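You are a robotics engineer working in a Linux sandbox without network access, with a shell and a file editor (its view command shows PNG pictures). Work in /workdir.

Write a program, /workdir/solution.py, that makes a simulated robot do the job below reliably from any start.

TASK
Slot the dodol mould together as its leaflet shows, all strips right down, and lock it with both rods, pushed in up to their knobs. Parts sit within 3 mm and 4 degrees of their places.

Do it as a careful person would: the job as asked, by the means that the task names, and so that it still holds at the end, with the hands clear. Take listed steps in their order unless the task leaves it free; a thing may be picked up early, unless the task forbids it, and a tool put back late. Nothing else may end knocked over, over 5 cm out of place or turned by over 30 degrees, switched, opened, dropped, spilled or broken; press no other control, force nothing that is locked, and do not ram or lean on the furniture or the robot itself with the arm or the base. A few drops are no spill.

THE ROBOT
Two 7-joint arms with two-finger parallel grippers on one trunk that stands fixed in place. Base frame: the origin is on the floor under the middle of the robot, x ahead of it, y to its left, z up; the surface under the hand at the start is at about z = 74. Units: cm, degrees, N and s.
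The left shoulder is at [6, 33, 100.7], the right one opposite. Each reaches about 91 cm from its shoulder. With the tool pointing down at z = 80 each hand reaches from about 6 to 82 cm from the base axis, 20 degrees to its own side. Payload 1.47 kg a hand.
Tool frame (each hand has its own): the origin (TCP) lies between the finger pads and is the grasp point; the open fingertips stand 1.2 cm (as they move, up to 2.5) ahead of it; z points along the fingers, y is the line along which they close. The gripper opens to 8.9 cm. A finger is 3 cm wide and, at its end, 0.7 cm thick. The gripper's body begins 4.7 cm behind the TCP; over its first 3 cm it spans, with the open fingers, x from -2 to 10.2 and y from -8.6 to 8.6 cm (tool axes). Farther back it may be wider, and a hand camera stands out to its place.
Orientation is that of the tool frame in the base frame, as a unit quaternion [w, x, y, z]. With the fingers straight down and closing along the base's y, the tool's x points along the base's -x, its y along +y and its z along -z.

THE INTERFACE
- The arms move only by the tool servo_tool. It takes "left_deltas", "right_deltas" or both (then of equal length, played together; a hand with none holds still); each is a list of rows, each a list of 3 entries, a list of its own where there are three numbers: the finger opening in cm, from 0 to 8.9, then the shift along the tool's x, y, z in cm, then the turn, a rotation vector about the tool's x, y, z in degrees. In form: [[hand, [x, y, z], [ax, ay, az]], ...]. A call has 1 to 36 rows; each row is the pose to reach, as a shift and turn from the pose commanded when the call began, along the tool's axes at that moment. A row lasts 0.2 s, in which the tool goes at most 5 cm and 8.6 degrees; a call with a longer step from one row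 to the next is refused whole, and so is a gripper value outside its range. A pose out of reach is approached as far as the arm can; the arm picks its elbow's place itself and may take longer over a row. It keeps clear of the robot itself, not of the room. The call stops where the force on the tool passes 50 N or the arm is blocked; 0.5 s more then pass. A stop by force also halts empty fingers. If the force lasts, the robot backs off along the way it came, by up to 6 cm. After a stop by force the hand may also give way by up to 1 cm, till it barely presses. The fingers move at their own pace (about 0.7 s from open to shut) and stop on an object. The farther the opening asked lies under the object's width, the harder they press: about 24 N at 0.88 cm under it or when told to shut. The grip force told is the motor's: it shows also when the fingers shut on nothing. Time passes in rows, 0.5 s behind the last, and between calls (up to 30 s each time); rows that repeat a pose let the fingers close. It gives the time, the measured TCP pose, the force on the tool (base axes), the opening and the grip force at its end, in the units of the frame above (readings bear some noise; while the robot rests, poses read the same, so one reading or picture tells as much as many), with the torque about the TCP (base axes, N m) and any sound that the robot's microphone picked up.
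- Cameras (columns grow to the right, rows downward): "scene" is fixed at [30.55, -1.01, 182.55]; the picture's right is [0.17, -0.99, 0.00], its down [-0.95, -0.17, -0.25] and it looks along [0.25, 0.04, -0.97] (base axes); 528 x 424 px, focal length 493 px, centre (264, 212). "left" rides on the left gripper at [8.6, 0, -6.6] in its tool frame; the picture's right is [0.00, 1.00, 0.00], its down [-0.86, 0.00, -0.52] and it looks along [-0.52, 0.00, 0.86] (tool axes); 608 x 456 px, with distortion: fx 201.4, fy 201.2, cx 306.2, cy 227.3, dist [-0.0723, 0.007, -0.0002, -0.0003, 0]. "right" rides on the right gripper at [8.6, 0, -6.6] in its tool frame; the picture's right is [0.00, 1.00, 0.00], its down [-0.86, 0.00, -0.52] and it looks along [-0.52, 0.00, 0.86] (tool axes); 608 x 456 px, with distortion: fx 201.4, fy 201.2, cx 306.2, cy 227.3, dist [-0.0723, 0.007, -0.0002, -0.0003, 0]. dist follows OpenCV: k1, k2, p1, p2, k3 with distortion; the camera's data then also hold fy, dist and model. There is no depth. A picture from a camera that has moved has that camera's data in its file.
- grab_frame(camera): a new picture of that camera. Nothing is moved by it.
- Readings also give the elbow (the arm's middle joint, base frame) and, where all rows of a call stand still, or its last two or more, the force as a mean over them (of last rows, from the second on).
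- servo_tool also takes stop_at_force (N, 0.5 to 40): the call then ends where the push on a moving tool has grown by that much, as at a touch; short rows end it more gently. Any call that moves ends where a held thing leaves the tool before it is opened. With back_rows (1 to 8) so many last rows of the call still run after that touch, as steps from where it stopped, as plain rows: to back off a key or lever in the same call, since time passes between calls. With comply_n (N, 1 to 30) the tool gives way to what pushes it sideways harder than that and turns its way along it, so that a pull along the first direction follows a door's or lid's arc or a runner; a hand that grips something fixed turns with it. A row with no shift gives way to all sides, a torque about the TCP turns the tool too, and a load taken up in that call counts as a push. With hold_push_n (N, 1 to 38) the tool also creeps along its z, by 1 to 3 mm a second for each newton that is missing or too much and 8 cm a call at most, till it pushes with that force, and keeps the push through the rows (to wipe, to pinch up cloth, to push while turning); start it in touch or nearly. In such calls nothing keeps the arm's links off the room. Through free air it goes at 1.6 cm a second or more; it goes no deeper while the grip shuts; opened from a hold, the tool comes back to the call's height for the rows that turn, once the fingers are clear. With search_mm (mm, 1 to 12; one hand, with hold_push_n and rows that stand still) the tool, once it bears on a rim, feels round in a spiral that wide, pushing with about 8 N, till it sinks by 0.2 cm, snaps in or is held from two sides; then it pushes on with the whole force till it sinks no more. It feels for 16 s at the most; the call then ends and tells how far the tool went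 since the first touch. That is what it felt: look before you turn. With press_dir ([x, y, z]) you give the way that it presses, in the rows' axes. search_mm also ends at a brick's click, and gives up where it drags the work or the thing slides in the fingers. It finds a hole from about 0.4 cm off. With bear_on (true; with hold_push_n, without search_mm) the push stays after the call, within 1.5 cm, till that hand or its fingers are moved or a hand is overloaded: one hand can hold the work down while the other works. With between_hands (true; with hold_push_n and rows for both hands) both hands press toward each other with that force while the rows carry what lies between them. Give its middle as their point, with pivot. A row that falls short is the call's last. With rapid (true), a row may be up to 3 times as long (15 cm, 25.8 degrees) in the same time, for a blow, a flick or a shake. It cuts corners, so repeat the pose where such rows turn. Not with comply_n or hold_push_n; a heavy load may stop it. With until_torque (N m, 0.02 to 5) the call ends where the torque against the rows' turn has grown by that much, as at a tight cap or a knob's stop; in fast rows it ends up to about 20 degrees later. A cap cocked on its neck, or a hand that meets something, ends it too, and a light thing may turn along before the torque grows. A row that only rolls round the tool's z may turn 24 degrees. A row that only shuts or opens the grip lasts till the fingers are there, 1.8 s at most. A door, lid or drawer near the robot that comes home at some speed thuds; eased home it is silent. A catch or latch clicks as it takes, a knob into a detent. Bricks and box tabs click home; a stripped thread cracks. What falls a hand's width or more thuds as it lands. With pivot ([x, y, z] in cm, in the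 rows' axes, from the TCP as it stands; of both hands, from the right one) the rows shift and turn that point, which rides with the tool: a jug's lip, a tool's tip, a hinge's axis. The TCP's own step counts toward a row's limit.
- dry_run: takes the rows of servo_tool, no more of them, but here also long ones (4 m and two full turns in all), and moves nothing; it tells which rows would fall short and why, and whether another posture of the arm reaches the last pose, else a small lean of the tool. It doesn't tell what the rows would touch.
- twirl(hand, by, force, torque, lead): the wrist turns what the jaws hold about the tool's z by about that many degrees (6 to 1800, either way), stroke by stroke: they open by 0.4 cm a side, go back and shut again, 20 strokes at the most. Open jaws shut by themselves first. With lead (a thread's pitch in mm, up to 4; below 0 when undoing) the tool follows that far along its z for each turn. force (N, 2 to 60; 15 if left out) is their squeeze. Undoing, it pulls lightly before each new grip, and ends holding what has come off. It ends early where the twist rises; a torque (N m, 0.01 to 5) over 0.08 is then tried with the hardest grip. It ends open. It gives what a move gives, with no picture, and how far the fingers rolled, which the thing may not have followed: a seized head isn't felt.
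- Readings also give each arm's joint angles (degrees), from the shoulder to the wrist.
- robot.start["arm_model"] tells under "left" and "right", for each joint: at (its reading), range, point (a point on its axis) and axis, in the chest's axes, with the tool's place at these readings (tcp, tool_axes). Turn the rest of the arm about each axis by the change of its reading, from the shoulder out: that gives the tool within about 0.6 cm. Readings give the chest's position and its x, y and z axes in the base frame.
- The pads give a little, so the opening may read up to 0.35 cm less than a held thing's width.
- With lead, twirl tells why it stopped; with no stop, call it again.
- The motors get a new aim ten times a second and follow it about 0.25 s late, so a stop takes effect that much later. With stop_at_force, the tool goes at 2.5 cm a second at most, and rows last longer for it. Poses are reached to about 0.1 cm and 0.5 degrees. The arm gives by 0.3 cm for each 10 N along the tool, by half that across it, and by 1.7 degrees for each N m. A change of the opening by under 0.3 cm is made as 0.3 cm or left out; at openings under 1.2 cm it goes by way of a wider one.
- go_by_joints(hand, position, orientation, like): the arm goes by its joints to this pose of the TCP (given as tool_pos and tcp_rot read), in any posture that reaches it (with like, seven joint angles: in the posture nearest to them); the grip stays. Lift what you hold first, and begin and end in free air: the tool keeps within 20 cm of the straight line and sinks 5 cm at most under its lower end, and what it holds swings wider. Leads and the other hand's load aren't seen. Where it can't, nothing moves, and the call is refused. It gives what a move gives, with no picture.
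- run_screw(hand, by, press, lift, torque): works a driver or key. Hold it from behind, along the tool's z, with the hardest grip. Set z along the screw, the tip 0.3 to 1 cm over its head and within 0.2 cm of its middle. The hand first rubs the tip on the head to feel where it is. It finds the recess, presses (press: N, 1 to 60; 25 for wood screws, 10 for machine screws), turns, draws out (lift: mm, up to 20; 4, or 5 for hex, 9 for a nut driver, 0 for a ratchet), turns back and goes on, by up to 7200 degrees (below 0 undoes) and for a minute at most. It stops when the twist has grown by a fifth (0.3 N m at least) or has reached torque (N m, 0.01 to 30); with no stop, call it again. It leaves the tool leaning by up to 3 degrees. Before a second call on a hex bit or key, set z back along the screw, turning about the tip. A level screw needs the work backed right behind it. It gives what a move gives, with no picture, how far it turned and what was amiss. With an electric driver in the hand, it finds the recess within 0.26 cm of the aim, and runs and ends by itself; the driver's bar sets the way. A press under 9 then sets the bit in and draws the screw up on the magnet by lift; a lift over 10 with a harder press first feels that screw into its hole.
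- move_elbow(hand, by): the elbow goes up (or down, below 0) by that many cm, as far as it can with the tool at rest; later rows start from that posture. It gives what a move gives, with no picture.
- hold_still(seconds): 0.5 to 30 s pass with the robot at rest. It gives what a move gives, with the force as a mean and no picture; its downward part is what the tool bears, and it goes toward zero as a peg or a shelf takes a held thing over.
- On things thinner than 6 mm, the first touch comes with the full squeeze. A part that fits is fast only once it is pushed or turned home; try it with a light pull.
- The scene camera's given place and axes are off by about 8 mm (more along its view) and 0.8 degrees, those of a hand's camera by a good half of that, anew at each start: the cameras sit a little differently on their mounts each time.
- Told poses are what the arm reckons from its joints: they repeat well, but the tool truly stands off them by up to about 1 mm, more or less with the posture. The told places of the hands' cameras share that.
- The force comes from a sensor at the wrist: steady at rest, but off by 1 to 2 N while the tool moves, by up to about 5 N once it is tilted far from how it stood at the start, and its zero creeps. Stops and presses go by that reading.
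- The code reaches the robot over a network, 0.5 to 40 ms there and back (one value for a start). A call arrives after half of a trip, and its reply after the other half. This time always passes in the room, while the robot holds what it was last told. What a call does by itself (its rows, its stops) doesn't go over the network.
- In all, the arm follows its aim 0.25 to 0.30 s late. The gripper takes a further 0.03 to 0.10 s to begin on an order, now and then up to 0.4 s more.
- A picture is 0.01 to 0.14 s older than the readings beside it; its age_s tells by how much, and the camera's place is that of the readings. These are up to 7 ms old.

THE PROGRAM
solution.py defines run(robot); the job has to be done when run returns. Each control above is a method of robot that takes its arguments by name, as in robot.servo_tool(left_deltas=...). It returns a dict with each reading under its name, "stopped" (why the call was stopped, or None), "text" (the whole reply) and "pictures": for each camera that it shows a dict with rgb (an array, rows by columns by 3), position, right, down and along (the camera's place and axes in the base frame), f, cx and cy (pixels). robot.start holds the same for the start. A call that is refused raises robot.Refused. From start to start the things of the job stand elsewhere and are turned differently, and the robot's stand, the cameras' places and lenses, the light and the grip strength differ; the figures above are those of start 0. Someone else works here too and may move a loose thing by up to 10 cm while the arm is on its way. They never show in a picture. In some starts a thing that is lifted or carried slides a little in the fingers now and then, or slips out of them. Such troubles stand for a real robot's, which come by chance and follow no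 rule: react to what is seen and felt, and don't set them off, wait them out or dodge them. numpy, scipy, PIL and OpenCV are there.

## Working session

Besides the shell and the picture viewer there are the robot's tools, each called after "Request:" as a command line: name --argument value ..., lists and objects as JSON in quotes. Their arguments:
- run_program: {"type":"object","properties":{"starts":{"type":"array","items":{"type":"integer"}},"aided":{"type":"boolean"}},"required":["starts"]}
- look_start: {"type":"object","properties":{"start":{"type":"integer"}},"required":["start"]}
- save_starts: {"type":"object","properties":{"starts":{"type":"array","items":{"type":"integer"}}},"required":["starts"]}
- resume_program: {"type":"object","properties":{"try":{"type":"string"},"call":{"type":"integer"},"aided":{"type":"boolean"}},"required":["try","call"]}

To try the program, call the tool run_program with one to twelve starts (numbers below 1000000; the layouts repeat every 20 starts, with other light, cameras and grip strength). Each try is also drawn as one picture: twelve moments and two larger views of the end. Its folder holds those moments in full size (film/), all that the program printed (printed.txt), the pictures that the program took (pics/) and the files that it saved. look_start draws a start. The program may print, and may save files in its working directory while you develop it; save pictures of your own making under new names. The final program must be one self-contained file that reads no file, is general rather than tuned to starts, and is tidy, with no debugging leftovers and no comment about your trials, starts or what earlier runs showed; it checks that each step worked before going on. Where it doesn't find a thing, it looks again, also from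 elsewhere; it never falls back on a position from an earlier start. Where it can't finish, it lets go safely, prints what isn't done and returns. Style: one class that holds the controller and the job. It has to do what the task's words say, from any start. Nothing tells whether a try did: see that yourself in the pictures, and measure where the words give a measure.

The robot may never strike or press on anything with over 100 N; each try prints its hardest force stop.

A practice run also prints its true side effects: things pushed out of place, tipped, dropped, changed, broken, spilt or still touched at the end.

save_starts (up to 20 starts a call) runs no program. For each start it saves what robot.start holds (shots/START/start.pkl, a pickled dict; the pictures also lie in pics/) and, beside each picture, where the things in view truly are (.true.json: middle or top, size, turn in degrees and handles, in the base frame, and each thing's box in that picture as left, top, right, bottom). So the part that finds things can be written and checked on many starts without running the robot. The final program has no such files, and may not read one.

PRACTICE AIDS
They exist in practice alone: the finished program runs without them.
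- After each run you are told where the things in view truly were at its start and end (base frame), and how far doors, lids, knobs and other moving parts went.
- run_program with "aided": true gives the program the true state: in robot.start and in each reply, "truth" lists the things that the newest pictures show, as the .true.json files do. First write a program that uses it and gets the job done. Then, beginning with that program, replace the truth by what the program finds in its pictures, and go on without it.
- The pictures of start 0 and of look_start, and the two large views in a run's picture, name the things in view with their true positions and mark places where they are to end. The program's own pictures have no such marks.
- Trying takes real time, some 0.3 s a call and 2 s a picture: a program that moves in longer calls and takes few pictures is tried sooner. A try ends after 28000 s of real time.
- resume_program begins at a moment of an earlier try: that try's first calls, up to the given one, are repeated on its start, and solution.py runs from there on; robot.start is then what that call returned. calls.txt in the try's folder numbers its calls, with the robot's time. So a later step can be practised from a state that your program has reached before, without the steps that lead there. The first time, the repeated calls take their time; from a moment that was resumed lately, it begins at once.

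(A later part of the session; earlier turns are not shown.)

```bash
cd /workdir; mkdir -p tmp; python3 -c "
import cv2,numpy as np
im=cv2.imread('shots/0/pics/000_scene.png')
cv2.imwrite('tmp/a.png',cv2.resize(im,None,fx=3,fy=3,interpolation=cv2.INTER_CUBIC))
cv2.imwrite('tmp/b.png',cv2.resize(im[0:170,170:410],None,fx=6,fy=6,interpolation=cv2.INTER_CUBIC))
ims=[cv2.imread(f'shots/{i}/pics/000_scene.png') for i in range(20)]
cv2.imwrite('tmp/c.png',np.vstack([np.hstack(ims[i*3:i*3+3]) for i in range(3)]))
cv2.imwrite('tmp/d.png',np.vstack([np.hstack(ims[9+i*4:9+i*4+4]+([ims[0]] if i==2 else [])) for i in range(3)]))
"
python3 - <<'E'
import json
for i in range(20):
    T={}
    print('---',i)
    seen=set()
    for c in ['scene','left','right']:
        for t in json.load(open(f'/workdir/shots/{i}/pics/000_{c}.true.json'))['things']:
            k=(t['name'],tuple(t['centre']))
            if k in seen: continue
            seen.add(k)
            print(t['name'],t['centre'],t['size'],t['yaw'],t['tilt'],t['foot_top_z'],{a:b for a,b in t.items() if a not in('name','centre','size','yaw','tilt','foot_top_z','box')})
E
```

```text
--- 0
mould base [55.4, 7.8, 77.5] [28.0, 19.0, 6.9] -96.0 0 [74.0, 80.9] {}
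long divider [54.1, 48.4, 76.9] [23.1, 0.5, 3.4] -2.0 0 [75.2, 78.6] {}
long mould wall [54.9, 53.0, 74.5] [23.1, 1.0, 3.4] 1.0 90 [74.0, 75.0] {}
long mould wall [53.8, 39.4, 76.9] [23.1, 1.0, 3.4] -2.0 0 [75.2, 78.6] {}
long divider [53.7, 35.4, 76.9] [23.1, 0.5, 3.4] -2.0 0 [75.2, 78.6] {}
short divider [53.6, -13.1, 76.9] [17.4, 0.5, 3.4] 6.0 0 [75.2, 78.6] {}
short mould wall [54.1, -17.7, 76.9] [17.4, 1.0, 3.4] 6.0 0 [75.2, 78.6] {}
short divider [54.6, -22.2, 76.9] [17.4, 0.5, 3.4] 6.0 0 [75.2, 78.6] {}
short mould wall [55.1, -26.8, 76.9] [17.4, 1.0, 3.4] 6.0 0 [75.2, 78.6] {}
short divider [55.7, -31.4, 76.9] [17.4, 0.5, 3.4] 6.0 0 [75.2, 78.6] {}
locking rod [53.6, 31.1, 75.6] [28.1, 1.5, 1.5] 178.0 0 [74.8, 76.3] {}
locking rod [53.5, 27.4, 75.6] [28.1, 1.5, 1.5] 178.0 0 [74.8, 76.3] {}
mould rod board [53.8, 37.9, 75.1] [25.0, 30.0, 2.2] -92.0 0 [74.0, 76.2] {}
mould strip board [54.6, -22.2, 75.1] [25.0, 22.0, 2.2] -84.0 0 [74.0, 76.2] {}
--- 1
mould base [66.9, 2.2, 77.5] [28.0, 19.0, 6.9] -88.0 0 [74.0, 80.9] {}
long divider [63.4, 43.0, 76.9] [23.1, 0.5, 3.4] 4.0 0 [75.2, 78.6] {}
long mould wall [63.7, 38.6, 76.9] [23.1, 1.0, 3.4] 4.0 0 [75.2, 78.6] {}
long mould wall [64.0, 34.1, 76.9] [23.1, 1.0, 3.4] 4.0 0 [75.2, 78.6] {}
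long divider [64.3, 30.1, 76.9] [23.1, 0.5, 3.4] 4.0 0 [75.2, 78.6] {}
short divider [62.0, -17.3, 76.9] [17.4, 0.5, 3.4] 0.0 0 [75.2, 78.6] {}
short mould wall [56.0, -40.8, 75.7] [17.4, 1.0, 3.4] 3.0 0 [74.0, 77.4] {}
short divider [62.0, -26.5, 76.9] [17.4, 0.5, 3.4] 0.0 0 [75.2, 78.6] {}
short mould wall [62.0, -31.1, 76.9] [17.4, 1.0, 3.4] 0.0 0 [75.2, 78.6] {}
short divider [62.0, -35.7, 76.9] [17.4, 0.5, 3.4] 0.0 0 [75.2, 78.6] {}
locking rod [64.6, 25.8, 75.6] [28.1, 1.5, 1.5] -176.0 0 [74.8, 76.3] {}
locking rod [64.8, 22.1, 75.6] [28.1, 1.5, 1.5] -176.0 0 [74.8, 76.3] {}
mould strip board [62.0, -26.5, 75.1] [25.0, 22.0, 2.2] -90.0 0 [74.0, 76.2] {}
mould rod board [64.1, 32.6, 75.1] [25.0, 30.0, 2.2] -86.0 0 [74.0, 76.2] {}
--- 2
mould base [59.3, 3.0, 77.5] [28.0, 19.0, 6.9] -93.0 0 [74.0, 80.9] {}
long divider [58.7, 43.9, 76.9] [23.1, 0.5, 3.4] -1.0 0 [75.2, 78.6] {}
long mould wall [58.6, 39.4, 76.9] [23.1, 1.0, 3.4] -1.0 0 [75.2, 78.6] {}
long mould wall [58.6, 34.9, 76.9] [23.1, 1.0, 3.4] -1.0 0 [75.2, 78.6] {}
long divider [58.5, 30.9, 76.9] [23.1, 0.5, 3.4] -1.0 0 [75.2, 78.6] {}
short divider [57.9, -18.1, 76.9] [17.4, 0.5, 3.4] 0.0 0 [75.2, 78.6] {}
short mould wall [57.8, -22.7, 76.9] [17.4, 1.0, 3.4] 0.0 0 [75.2, 78.6] {}
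short divider [57.8, -27.3, 76.9] [17.4, 0.5, 3.4] 0.0 0 [75.2, 78.6] {}
short mould wall [52.1, -31.7, 76.9] [17.4, 1.0, 3.4] -8.0 4 [74.6, 79.1] {}
short divider [57.8, -36.5, 76.9] [17.4, 0.5, 3.4] 0.0 0 [75.2, 78.6] {}
locking rod [58.5, 26.6, 75.6] [28.1, 1.5, 1.5] 179.0 0 [74.8, 76.3] {}
locking rod [58.5, 22.9, 75.6] [28.1, 1.5, 1.5] 179.0 0 [74.8, 76.3] {}
mould strip board [57.8, -27.3, 75.1] [25.0, 22.0, 2.2] -90.0 0 [74.0, 76.2] {}
mould rod board [58.6, 33.4, 75.1] [25.0, 30.0, 2.2] -91.0 0 [74.0, 76.2] {}
--- 3
mould base [56.8, -7.3, 77.5] [28.0, 19.0, 6.9] -96.0 0 [74.0, 80.9] {}
long divider [51.1, 33.2, 76.9] [23.1, 0.5, 3.4] 2.0 0 [75.2, 78.6] {}
long mould wall [51.2, 28.7, 76.9] [23.1, 1.0, 3.4] 2.0 0 [75.2, 78.6] {}
long mould wall [51.4, 24.2, 76.9] [23.1, 1.0, 3.4] 2.0 0 [75.2, 78.6] {}
long divider [51.5, 20.2, 76.9] [23.1, 0.5, 3.4] 2.0 0 [75.2, 78.6] {}
short divider [52.0, -27.3, 76.9] [17.4, 0.5, 3.4] 0.0 0 [75.2, 78.6] {}
short mould wall [46.4, -51.1, 75.7] [17.4, 1.0, 3.4] 176.0 0 [74.0, 77.4] {}
short divider [52.0, -36.5, 76.9] [17.4, 0.5, 3.4] 0.0 0 [75.2, 78.6] {}
short mould wall [52.0, -41.1, 76.9] [17.4, 1.0, 3.4] 0.0 0 [75.2, 78.6] {}
short divider [52.0, -45.7, 76.9] [17.4, 0.5, 3.4] 0.0 0 [75.2, 78.6] {}
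locking rod [51.7, 15.9, 75.6] [28.1, 1.5, 1.5] -178.0 0 [74.8, 76.3] {}
locking rod [51.8, 12.2, 75.6] [28.1, 1.5, 1.5] -178.0 0 [74.8, 76.3] {}
mould strip board [52.0, -36.5, 75.1] [25.0, 22.0, 2.2] -90.0 0 [74.0, 76.2] {}
mould rod board [51.4, 22.7, 75.1] [25.0, 30.0, 2.2] -88.0 0 [74.0, 76.2] {}
--- 4
mould base [65.2, -1.4, 77.5] [28.0, 19.0, 6.9] -89.0 0 [74.0, 80.9] {}
long divider [64.2, 38.0, 76.9] [23.1, 0.5, 3.4] -1.0 0 [75.2, 78.6] {}
long mould wall [64.2, 33.5, 76.9] [23.1, 1.0, 3.4] -1.0 0 [75.2, 78.6] {}
long mould wall [64.1, 29.0, 76.9] [23.1, 1.0, 3.4] -1.0 0 [75.2, 78.6] {}
long divider [64.1, 25.0, 76.9] [23.1, 0.5, 3.4] -1.0 0 [75.2, 78.6] {}
short divider [63.6, -22.8, 76.9] [17.4, 0.5, 3.4] -1.0 0 [75.2, 78.6] {}
short mould wall [55.1, -17.6, 74.5] [17.4, 1.0, 3.4] -180.0 90 [74.0, 75.0] {}
short divider [63.5, -32.0, 76.9] [17.4, 0.5, 3.4] -1.0 0 [75.2, 78.6] {}
short mould wall [58.6, -47.5, 75.7] [17.4, 1.0, 3.4] 5.0 0 [74.0, 77.4] {}
short divider [63.4, -41.2, 76.9] [17.4, 0.5, 3.4] -1.0 0 [75.2, 78.6] {}
locking rod [64.1, 20.7, 75.6] [28.1, 1.5, 1.5] 179.0 0 [74.8, 76.3] {}
locking rod [64.1, 17.0, 75.6] [28.1, 1.5, 1.5] 179.0 0 [74.8, 76.3] {}
mould rod board [64.1, 27.5, 75.1] [25.0, 30.0, 2.2] -91.0 0 [74.0, 76.2] {}
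mould strip board [63.5, -32.0, 75.1] [25.0, 22.0, 2.2] -91.0 0 [74.0, 76.2] {}
--- 5
mould base [60.4, 13.4, 77.5] [28.0, 19.0, 6.9] -84.0 0 [74.0, 80.9] {}
long divider [55.6, 53.5, 76.9] [23.1, 0.5, 3.4] 3.0 0 [75.2, 78.6] {}
long mould wall [55.8, 49.0, 76.9] [23.1, 1.0, 3.4] 3.0 0 [75.2, 78.6] {}
long mould wall [56.0, 44.5, 76.9] [23.1, 1.0, 3.4] 3.0 0 [75.2, 78.6] {}
long divider [56.2, 40.5, 76.9] [23.1, 0.5, 3.4] 3.0 0 [75.2, 78.6] {}
short divider [58.3, -8.0, 76.9] [17.4, 0.5, 3.4] 0.0 0 [75.2, 78.6] {}
short mould wall [58.3, -12.6, 76.9] [17.4, 1.0, 3.4] 0.0 0 [75.2, 78.6] {}
short divider [58.4, -17.2, 76.9] [17.4, 0.5, 3.4] 0.0 0 [75.2, 78.6] {}
short mould wall [58.4, -21.8, 76.9] [17.4, 1.0, 3.4] 0.0 0 [75.2, 78.6] {}
short divider [58.4, -26.4, 76.9] [17.4, 0.5, 3.4] 0.0 0 [75.2, 78.6] {}
locking rod [56.5, 36.2, 75.6] [28.1, 1.5, 1.5] -177.0 0 [74.8, 76.3] {}
locking rod [56.7, 32.6, 75.6] [28.1, 1.5, 1.5] -177.0 0 [74.8, 76.3] {}
mould rod board [56.1, 43.0, 75.1] [25.0, 30.0, 2.2] -87.0 0 [74.0, 76.2] {}
mould strip board [58.4, -17.2, 75.1] [25.0, 22.0, 2.2] -90.0 0 [74.0, 76.2] {}
--- 6
mould base [61.9, 2.8, 77.5] [28.0, 19.0, 6.9] -90.0 0 [74.0, 80.9] {}
long divider [57.5, 42.5, 76.9] [23.1, 0.5, 3.4] -3.0 0 [75.2, 78.6] {}
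long mould wall [57.2, 38.0, 76.9] [23.1, 1.0, 3.4] -3.0 0 [75.2, 78.6] {}
long mould wall [57.0, 33.6, 76.9] [23.1, 1.0, 3.4] -3.0 0 [75.2, 78.6] {}
long divider [56.7, 29.6, 76.9] [23.1, 0.5, 3.4] -3.0 0 [75.2, 78.6] {}
short divider [59.7, -17.8, 76.9] [17.4, 0.5, 3.4] -8.0 0 [75.2, 78.6] {}
short mould wall [59.0, -22.3, 76.9] [17.4, 1.0, 3.4] -8.0 0 [75.2, 78.6] {}
short divider [58.4, -26.9, 76.9] [17.4, 0.5, 3.4] -8.0 0 [75.2, 78.6] {}
short mould wall [52.6, -44.2, 76.1] [17.4, 1.0, 3.4] -56.0 3 [74.0, 78.2] {}
short divider [57.1, -36.0, 76.9] [17.4, 0.5, 3.4] -8.0 0 [75.2, 78.6] {}
locking rod [56.5, 25.3, 75.6] [28.1, 1.5, 1.5] 177.0 0 [74.8, 76.3] {}
locking rod [56.3, 21.6, 75.6] [28.1, 1.5, 1.5] 177.0 0 [74.8, 76.3] {}
mould strip board [58.4, -26.9, 75.1] [25.0, 22.0, 2.2] -98.0 0 [74.0, 76.2] {}
stirrer pan [78.0, -56.5, 77.6] [20.7, 26.9, 7.2] -90.0 0 [74.0, 81.2] {}
mould rod board [56.9, 32.1, 75.1] [25.0, 30.0, 2.2] -93.0 0 [74.0, 76.2] {}
--- 7
mould base [52.3, 7.7, 77.5] [28.0, 19.0, 6.9] -86.0 0 [74.0, 80.9] {}
long divider [51.9, 48.1, 76.9] [23.1, 0.5, 3.4] 4.0 0 [75.2, 78.6] {}
long mould wall [52.2, 43.6, 76.9] [23.1, 1.0, 3.4] 4.0 0 [75.2, 78.6] {}
long mould wall [52.5, 39.2, 76.9] [23.1, 1.0, 3.4] 4.0 0 [75.2, 78.6] {}
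long divider [52.8, 35.2, 76.9] [23.1, 0.5, 3.4] 4.0 0 [75.2, 78.6] {}
short divider [51.8, -13.7, 76.9] [17.4, 0.5, 3.4] -1.0 0 [75.2, 78.6] {}
short mould wall [51.7, -18.3, 76.9] [17.4, 1.0, 3.4] -1.0 0 [75.2, 78.6] {}
short divider [51.6, -22.9, 76.9] [17.4, 0.5, 3.4] -1.0 0 [75.2, 78.6] {}
short mould wall [51.6, -27.5, 76.9] [17.4, 1.0, 3.4] -1.0 0 [75.2, 78.6] {}
short divider [51.5, -32.1, 76.9] [17.4, 0.5, 3.4] -1.0 0 [75.2, 78.6] {}
locking rod [53.2, 30.9, 75.6] [28.1, 1.5, 1.5] -176.0 0 [74.8, 76.3] {}
locking rod [53.5, 27.2, 75.6] [28.1, 1.5, 1.5] -176.0 0 [74.8, 76.3] {}
mould strip board [51.6, -22.9, 75.1] [25.0, 22.0, 2.2] -91.0 0 [74.0, 76.2] {}
mould rod board [52.6, 37.7, 75.1] [25.0, 30.0, 2.2] -86.0 0 [74.0, 76.2] {}
--- 8
mould base [68.5, -1.9, 77.5] [28.0, 19.0, 6.9] -86.0 0 [74.0, 80.9] {}
long divider [68.6, 38.7, 76.9] [23.1, 0.5, 3.4] 4.0 0 [75.2, 78.6] {}
long mould wall [68.9, 34.2, 76.9] [23.1, 1.0, 3.4] 4.0 0 [75.2, 78.6] {}
long mould wall [69.1, 29.7, 76.9] [23.1, 1.0, 3.4] 4.0 0 [75.2, 78.6] {}
long divider [69.4, 25.8, 76.9] [23.1, 0.5, 3.4] 4.0 0 [75.2, 78.6] {}
short divider [67.9, -23.6, 76.9] [17.4, 0.5, 3.4] 0.0 0 [75.2, 78.6] {}
short mould wall [61.5, -48.4, 75.7] [17.4, 1.0, 3.4] -25.0 0 [74.0, 77.4] {}
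short divider [67.9, -32.8, 76.9] [17.4, 0.5, 3.4] 0.0 0 [75.2, 78.6] {}
short mould wall [67.8, -37.4, 76.9] [17.4, 1.0, 3.4] 0.0 0 [75.2, 78.6] {}
short divider [67.8, -42.0, 76.9] [17.4, 0.5, 3.4] 0.0 0 [75.2, 78.6] {}
locking rod [69.7, 21.5, 75.6] [28.1, 1.5, 1.5] -176.0 0 [74.8, 76.3] {}
locking rod [69.9, 17.8, 75.6] [28.1, 1.5, 1.5] -176.0 0 [74.8, 76.3] {}
mould strip board [67.9, -32.8, 75.1] [25.0, 22.0, 2.2] -90.0 0 [74.0, 76.2] {}
mould rod board [69.2, 28.2, 75.1] [25.0, 30.0, 2.2] -86.0 0 [74.0, 76.2] {}
--- 9
mould base [57.7, 7.6, 77.5] [28.0, 19.0, 6.9] -94.0 0 [74.0, 80.9] {}
long divider [59.1, 48.1, 76.9] [23.1, 0.5, 3.4] -1.0 0 [75.2, 78.6] {}
long mould wall [59.6, 51.9, 75.7] [23.1, 1.0, 3.4] -175.0 0 [74.0, 77.4] {}
long mould wall [58.9, 39.1, 76.9] [23.1, 1.0, 3.4] -1.0 0 [75.2, 78.6] {}
long divider [58.9, 35.1, 76.9] [23.1, 0.5, 3.4] -1.0 0 [75.2, 78.6] {}
short divider [57.9, -13.1, 76.9] [17.4, 0.5, 3.4] -2.0 0 [75.2, 78.6] {}
short mould wall [57.7, -17.7, 76.9] [17.4, 1.0, 3.4] -2.0 0 [75.2, 78.6] {}
short divider [57.6, -22.3, 76.9] [17.4, 0.5, 3.4] -2.0 0 [75.2, 78.6] {}
short mould wall [59.2, -37.7, 75.7] [17.4, 1.0, 3.4] -3.0 0 [74.0, 77.4] {}
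short divider [57.2, -31.5, 76.9] [17.4, 0.5, 3.4] -2.0 0 [75.2, 78.6] {}
locking rod [58.8, 30.8, 75.6] [28.1, 1.5, 1.5] 179.0 0 [74.8, 76.3] {}
locking rod [58.8, 27.1, 75.6] [28.1, 1.5, 1.5] 179.0 0 [74.8, 76.3] {}
mould strip board [57.6, -22.3, 75.1] [25.0, 22.0, 2.2] -92.0 0 [74.0, 76.2] {}
mould rod board [58.9, 37.6, 75.1] [25.0, 30.0, 2.2] -91.0 0 [74.0, 76.2] {}
--- 10
mould base [67.2, 3.2, 77.5] [28.0, 19.0, 6.9] -86.0 0 [74.0, 80.9] {}
long divider [63.3, 44.2, 76.9] [23.1, 0.5, 3.4] 3.0 0 [75.2, 78.6] {}
long mould wall [57.7, 47.7, 74.5] [23.1, 1.0, 3.4] 3.0 90 [74.0, 75.0] {}
long mould wall [63.7, 35.2, 76.9] [23.1, 1.0, 3.4] 3.0 0 [75.2, 78.6] {}
long divider [63.9, 31.2, 76.9] [23.1, 0.5, 3.4] 3.0 0 [75.2, 78.6] {}
short divider [62.0, -17.7, 76.9] [17.4, 0.5, 3.4] -3.0 0 [75.2, 78.6] {}
short mould wall [61.8, -22.3, 76.9] [17.4, 1.0, 3.4] -3.0 0 [75.2, 78.6] {}
short divider [61.6, -26.9, 76.9] [17.4, 0.5, 3.4] -3.0 0 [75.2, 78.6] {}
short mould wall [61.4, -31.5, 76.9] [17.4, 1.0, 3.4] -3.0 0 [75.2, 78.6] {}
short divider [61.1, -36.1, 76.9] [17.4, 0.5, 3.4] -3.0 0 [75.2, 78.6] {}
locking rod [64.1, 26.9, 75.6] [28.1, 1.5, 1.5] -177.0 0 [74.8, 76.3] {}
locking rod [64.3, 23.2, 75.6] [28.1, 1.5, 1.5] -177.0 0 [74.8, 76.3] {}
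mould strip board [61.6, -26.9, 75.1] [25.0, 22.0, 2.2] -93.0 0 [74.0, 76.2] {}
mould rod board [63.8, 33.7, 75.1] [25.0, 30.0, 2.2] -87.0 0 [74.0, 76.2] {}
--- 11
mould base [49.2, 8.8, 77.5] [28.0, 19.0, 6.9] -86.0 0 [74.0, 80.9] {}
long divider [44.2, 48.7, 76.9] [23.1, 0.5, 3.4] 0.0 0 [75.2, 78.6] {}
long mould wall [46.4, 52.1, 75.7] [23.1, 1.0, 3.4] 3.0 0 [74.0, 77.4] {}
long mould wall [44.3, 39.7, 76.9] [23.1, 1.0, 3.4] 0.0 0 [75.2, 78.6] {}
long divider [44.3, 35.7, 76.9] [23.1, 0.5, 3.4] 0.0 0 [75.2, 78.6] {}
short divider [44.9, -13.5, 76.9] [17.4, 0.5, 3.4] 11.0 0 [75.2, 78.6] {}
short mould wall [45.8, -18.0, 76.9] [17.4, 1.0, 3.4] 11.0 0 [75.2, 78.6] {}
short divider [46.7, -22.5, 76.9] [17.4, 0.5, 3.4] 11.0 0 [75.2, 78.6] {}
short mould wall [33.9, -25.6, 74.5] [17.4, 1.0, 3.4] -78.0 90 [74.0, 75.0] {}
short divider [48.5, -31.5, 76.9] [17.4, 0.5, 3.4] 11.0 0 [75.2, 78.6] {}
locking rod [44.4, 31.4, 75.6] [28.1, 1.5, 1.5] -180.0 0 [74.8, 76.3] {}
locking rod [44.4, 27.7, 75.6] [28.1, 1.5, 1.5] -180.0 0 [74.8, 76.3] {}
mould rod board [44.3, 38.2, 75.1] [25.0, 30.0, 2.2] -89.0 0 [74.0, 76.2] {}
mould strip board [46.7, -22.5, 75.1] [25.0, 22.0, 2.2] -79.0 0 [74.0, 76.2] {}
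mould leaflet [82.2, 7.8, 87.3] [42.0, 19.3, 26.5] -74.0 0 [74.0, 100.5] {}
--- 12
mould base [56.2, 12.9, 77.5] [28.0, 19.0, 6.9] -82.0 0 [74.0, 80.9] {}
long divider [50.3, 53.4, 76.9] [23.1, 0.5, 3.4] 0.0 0 [75.2, 78.6] {}
long mould wall [50.3, 48.9, 76.9] [23.1, 1.0, 3.4] 0.0 0 [75.2, 78.6] {}
long mould wall [50.3, 44.4, 76.9] [23.1, 1.0, 3.4] 0.0 0 [75.2, 78.6] {}
long divider [50.3, 40.4, 76.9] [23.1, 0.5, 3.4] 0.0 0 [75.2, 78.6] {}
short divider [54.4, -8.3, 76.9] [17.4, 0.5, 3.4] -1.0 0 [75.2, 78.6] {}
short mould wall [54.3, -12.9, 76.9] [17.4, 1.0, 3.4] -1.0 0 [75.2, 78.6] {}
short divider [54.2, -17.5, 76.9] [17.4, 0.5, 3.4] -1.0 0 [75.2, 78.6] {}
short mould wall [54.1, -22.1, 76.9] [17.4, 1.0, 3.4] -1.0 0 [75.2, 78.6] {}
short divider [54.0, -26.7, 76.9] [17.4, 0.5, 3.4] -1.0 0 [75.2, 78.6] {}
locking rod [50.4, 36.1, 75.6] [28.1, 1.5, 1.5] 180.0 0 [74.8, 76.3] {}
locking rod [50.4, 32.4, 75.6] [28.1, 1.5, 1.5] 180.0 0 [74.8, 76.3] {}
mould strip board [54.2, -17.5, 75.1] [25.0, 22.0, 2.2] -91.0 0 [74.0, 76.2] {}
mould rod board [50.3, 42.9, 75.1] [25.0, 30.0, 2.2] -90.0 0 [74.0, 76.2] {}
--- 13
mould base [70.4, -2.0, 77.5] [28.0, 19.0, 6.9] -84.0 0 [74.0, 80.9] {}
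long divider [64.6, 39.2, 76.9] [23.1, 0.5, 3.4] -2.0 0 [75.2, 78.6] {}
long mould wall [64.4, 34.7, 76.9] [23.1, 1.0, 3.4] -2.0 0 [75.2, 78.6] {}
long mould wall [64.3, 30.2, 76.9] [23.1, 1.0, 3.4] -2.0 0 [75.2, 78.6] {}
long divider [64.2, 26.2, 76.9] [23.1, 0.5, 3.4] -2.0 0 [75.2, 78.6] {}
short divider [68.6, -24.0, 76.9] [17.4, 0.5, 3.4] -2.0 0 [75.2, 78.6] {}
short mould wall [55.3, -30.5, 74.9] [17.4, 1.0, 3.4] -87.0 105 [74.0, 75.8] {}
short divider [68.3, -33.2, 76.9] [17.4, 0.5, 3.4] -2.0 0 [75.2, 78.6] {}
short mould wall [68.2, -37.8, 76.9] [17.4, 1.0, 3.4] -2.0 0 [75.2, 78.6] {}
short divider [68.1, -42.4, 76.9] [17.4, 0.5, 3.4] -2.0 0 [75.2, 78.6] {}
locking rod [64.1, 21.9, 75.6] [28.1, 1.5, 1.5] 178.0 0 [74.8, 76.3] {}
locking rod [64.0, 18.2, 75.6] [28.1, 1.5, 1.5] 178.0 0 [74.8, 76.3] {}
mould strip board [68.3, -33.2, 75.1] [25.0, 22.0, 2.2] -92.0 0 [74.0, 76.2] {}
mould rod board [64.3, 28.7, 75.1] [25.0, 30.0, 2.2] -92.0 0 [74.0, 76.2] {}
--- 14
mould base [64.6, 7.2, 77.5] [28.0, 19.0, 6.9] -86.0 0 [74.0, 80.9] {}
long divider [63.6, 49.3, 76.9] [23.1, 0.5, 3.4] 0.0 0 [75.2, 78.6] {}
long mould wall [63.5, 44.8, 76.9] [23.1, 1.0, 3.4] 0.0 0 [75.2, 78.6] {}
long mould wall [63.5, 40.3, 76.9] [23.1, 1.0, 3.4] 0.0 0 [75.2, 78.6] {}
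long divider [63.5, 36.3, 76.9] [23.1, 0.5, 3.4] 0.0 0 [75.2, 78.6] {}
short divider [63.7, -13.5, 76.9] [17.4, 0.5, 3.4] 2.0 0 [75.2, 78.6] {}
short mould wall [63.8, -18.1, 76.9] [17.4, 1.0, 3.4] 2.0 0 [75.2, 78.6] {}
short divider [63.9, -22.7, 76.9] [17.4, 0.5, 3.4] 2.0 0 [75.2, 78.6] {}
short mould wall [64.1, -27.3, 76.9] [17.4, 1.0, 3.4] 2.0 0 [75.2, 78.6] {}
short divider [64.2, -31.9, 76.9] [17.4, 0.5, 3.4] 2.0 0 [75.2, 78.6] {}
locking rod [63.5, 32.0, 75.6] [28.1, 1.5, 1.5] 180.0 0 [74.8, 76.3] {}
locking rod [63.5, 28.3, 75.6] [28.1, 1.5, 1.5] 180.0 0 [74.8, 76.3] {}
mould strip board [63.9, -22.7, 75.1] [25.0, 22.0, 2.2] -88.0 0 [74.0, 76.2] {}
mould rod board [63.5, 38.8, 75.1] [25.0, 30.0, 2.2] -90.0 0 [74.0, 76.2] {}
--- 15
mould base [56.9, -1.8, 77.5] [28.0, 19.0, 6.9] -97.0 0 [74.0, 80.9] {}
long divider [52.0, 38.0, 76.9] [23.1, 0.5, 3.4] 0.0 0 [75.2, 78.6] {}
long mould wall [52.9, 41.2, 75.7] [23.1, 1.0, 3.4] -2.0 0 [74.0, 77.4] {}
long mould wall [52.0, 29.0, 76.9] [23.1, 1.0, 3.4] 0.0 0 [75.2, 78.6] {}
long divider [52.0, 25.0, 76.9] [23.1, 0.5, 3.4] 0.0 0 [75.2, 78.6] {}
short divider [51.8, -22.2, 76.9] [17.4, 0.5, 3.4] -3.0 0 [75.2, 78.6] {}
short mould wall [51.6, -26.8, 76.9] [17.4, 1.0, 3.4] -3.0 0 [75.2, 78.6] {}
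short divider [51.4, -31.4, 76.9] [17.4, 0.5, 3.4] -3.0 0 [75.2, 78.6] {}
short mould wall [51.1, -36.0, 76.9] [17.4, 1.0, 3.4] -3.0 0 [75.2, 78.6] {}
short divider [50.9, -40.6, 76.9] [17.4, 0.5, 3.4] -3.0 0 [75.2, 78.6] {}
locking rod [52.0, 20.7, 75.6] [28.1, 1.5, 1.5] -180.0 0 [74.8, 76.3] {}
locking rod [52.0, 17.0, 75.6] [28.1, 1.5, 1.5] -180.0 0 [74.8, 76.3] {}
mould strip board [51.4, -31.4, 75.1] [25.0, 22.0, 2.2] -93.0 0 [74.0, 76.2] {}
mould rod board [52.0, 27.5, 75.1] [25.0, 30.0, 2.2] -90.0 0 [74.0, 76.2] {}
--- 16
mould base [59.1, 3.4, 77.5] [28.0, 19.0, 6.9] -87.0 0 [74.0, 80.9] {}
long divider [56.1, 43.2, 76.9] [23.1, 0.5, 3.4] 1.0 0 [75.2, 78.6] {}
long mould wall [56.2, 38.7, 76.9] [23.1, 1.0, 3.4] 1.0 0 [75.2, 78.6] {}
long mould wall [56.3, 34.2, 76.9] [23.1, 1.0, 3.4] 1.0 0 [75.2, 78.6] {}
long divider [56.4, 30.2, 76.9] [23.1, 0.5, 3.4] 1.0 0 [75.2, 78.6] {}
short divider [59.1, -18.5, 76.9] [17.4, 0.5, 3.4] 5.0 0 [75.2, 78.6] {}
short mould wall [59.5, -23.1, 76.9] [17.4, 1.0, 3.4] 5.0 0 [75.2, 78.6] {}
short divider [59.9, -27.7, 76.9] [17.4, 0.5, 3.4] 5.0 0 [75.2, 78.6] {}
short mould wall [60.3, -32.2, 76.9] [17.4, 1.0, 3.4] 5.0 0 [75.2, 78.6] {}
short divider [60.6, -36.8, 76.9] [17.4, 0.5, 3.4] 5.0 0 [75.2, 78.6] {}
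locking rod [56.5, 25.9, 75.6] [28.1, 1.5, 1.5] -179.0 0 [74.8, 76.3] {}
locking rod [56.6, 22.2, 75.6] [28.1, 1.5, 1.5] -179.0 0 [74.8, 76.3] {}
mould rod board [56.3, 32.7, 75.1] [25.0, 30.0, 2.2] -89.0 0 [74.0, 76.2] {}
mould strip board [59.9, -27.7, 75.1] [25.0, 22.0, 2.2] -85.0 0 [74.0, 76.2] {}
--- 17
mould base [68.7, 8.1, 77.5] [28.0, 19.0, 6.9] -85.0 0 [74.0, 80.9] {}
long divider [69.0, 47.9, 76.9] [23.1, 0.5, 3.4] 0.0 0 [75.2, 78.6] {}
long mould wall [69.0, 43.4, 76.9] [23.1, 1.0, 3.4] 0.0 0 [75.2, 78.6] {}
long mould wall [69.0, 38.9, 76.9] [23.1, 1.0, 3.4] 0.0 0 [75.2, 78.6] {}
long divider [69.0, 34.9, 76.9] [23.1, 0.5, 3.4] 0.0 0 [75.2, 78.6] {}
short divider [67.6, -13.2, 76.9] [17.4, 0.5, 3.4] 1.0 0 [75.2, 78.6] {}
short mould wall [67.7, -17.8, 76.9] [17.4, 1.0, 3.4] 1.0 0 [75.2, 78.6] {}
short divider [67.7, -22.4, 76.9] [17.4, 0.5, 3.4] 1.0 0 [75.2, 78.6] {}
short mould wall [67.8, -27.0, 76.9] [17.4, 1.0, 3.4] 1.0 0 [75.2, 78.6] {}
short divider [67.8, -31.6, 76.9] [17.4, 0.5, 3.4] 1.0 0 [75.2, 78.6] {}
locking rod [69.1, 30.6, 75.6] [28.1, 1.5, 1.5] -180.0 0 [74.8, 76.3] {}
locking rod [69.1, 26.9, 75.6] [28.1, 1.5, 1.5] -180.0 0 [74.8, 76.3] {}
mould strip board [67.7, -22.4, 75.1] [25.0, 22.0, 2.2] -89.0 0 [74.0, 76.2] {}
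--- 18
mould base [58.8, 7.7, 77.5] [28.0, 19.0, 6.9] -88.0 0 [74.0, 80.9] {}
long divider [57.0, 48.0, 76.9] [23.1, 0.5, 3.4] 0.0 0 [75.2, 78.6] {}
long mould wall [51.5, 51.0, 75.7] [23.1, 1.0, 3.4] -180.0 0 [74.0, 77.4] {}
long mould wall [57.0, 39.0, 76.9] [23.1, 1.0, 3.4] 0.0 0 [75.2, 78.6] {}
long divider [57.0, 35.0, 76.9] [23.1, 0.5, 3.4] 0.0 0 [75.2, 78.6] {}
short divider [55.2, -12.2, 76.9] [17.4, 0.5, 3.4] 3.0 0 [75.2, 78.6] {}
short mould wall [62.4, -16.4, 76.8] [17.4, 1.0, 3.4] 2.0 4 [74.5, 79.1] {}
short divider [55.6, -21.3, 76.9] [17.4, 0.5, 3.4] 3.0 0 [75.2, 78.6] {}
short mould wall [54.0, -38.0, 75.7] [17.4, 1.0, 3.4] -170.0 0 [74.0, 77.4] {}
short divider [56.1, -30.5, 76.9] [17.4, 0.5, 3.4] 3.0 0 [75.2, 78.6] {}
locking rod [57.0, 30.7, 75.6] [28.1, 1.5, 1.5] -180.0 0 [74.8, 76.3] {}
locking rod [57.0, 27.0, 75.6] [28.1, 1.5, 1.5] -180.0 0 [74.8, 76.3] {}
mould strip board [55.6, -21.4, 75.1] [25.0, 22.0, 2.2] -87.0 0 [74.0, 76.2] {}
--- 19
mould base [59.8, 12.8, 77.5] [28.0, 19.0, 6.9] -87.0 0 [74.0, 80.9] {}
long divider [57.0, 53.0, 76.9] [23.1, 0.5, 3.4] 0.0 0 [75.2, 78.6] {}
long mould wall [60.5, 56.1, 75.7] [23.1, 1.0, 3.4] -2.0 0 [74.0, 77.4] {}
long mould wall [57.0, 44.0, 76.9] [23.1, 1.0, 3.4] 0.0 0 [75.2, 78.6] {}
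long divider [57.0, 40.0, 76.9] [23.1, 0.5, 3.4] 0.0 0 [75.2, 78.6] {}
short divider [55.8, -7.2, 76.9] [17.4, 0.5, 3.4] 0.0 0 [75.2, 78.6] {}
short mould wall [51.4, -32.3, 75.7] [17.4, 1.0, 3.4] -173.0 0 [74.0, 77.4] {}
short divider [55.8, -16.4, 76.9] [17.4, 0.5, 3.4] 0.0 0 [75.2, 78.6] {}
short mould wall [55.7, -21.0, 76.9] [17.4, 1.0, 3.4] 0.0 0 [75.2, 78.6] {}
short divider [55.7, -25.6, 76.9] [17.4, 0.5, 3.4] 0.0 0 [75.2, 78.6] {}
locking rod [57.0, 35.7, 75.6] [28.1, 1.5, 1.5] -180.0 0 [74.8, 76.3] {}
locking rod [57.0, 32.0, 75.6] [28.1, 1.5, 1.5] -180.0 0 [74.8, 76.3] {}
mould strip board [55.8, -16.4, 75.1] [25.0, 22.0, 2.2] -90.0 0 [74.0, 76.2] {}
mould rod board [57.0, 42.5, 75.1] [25.0, 30.0, 2.2] -90.0 0 [74.0, 76.2] {}
```

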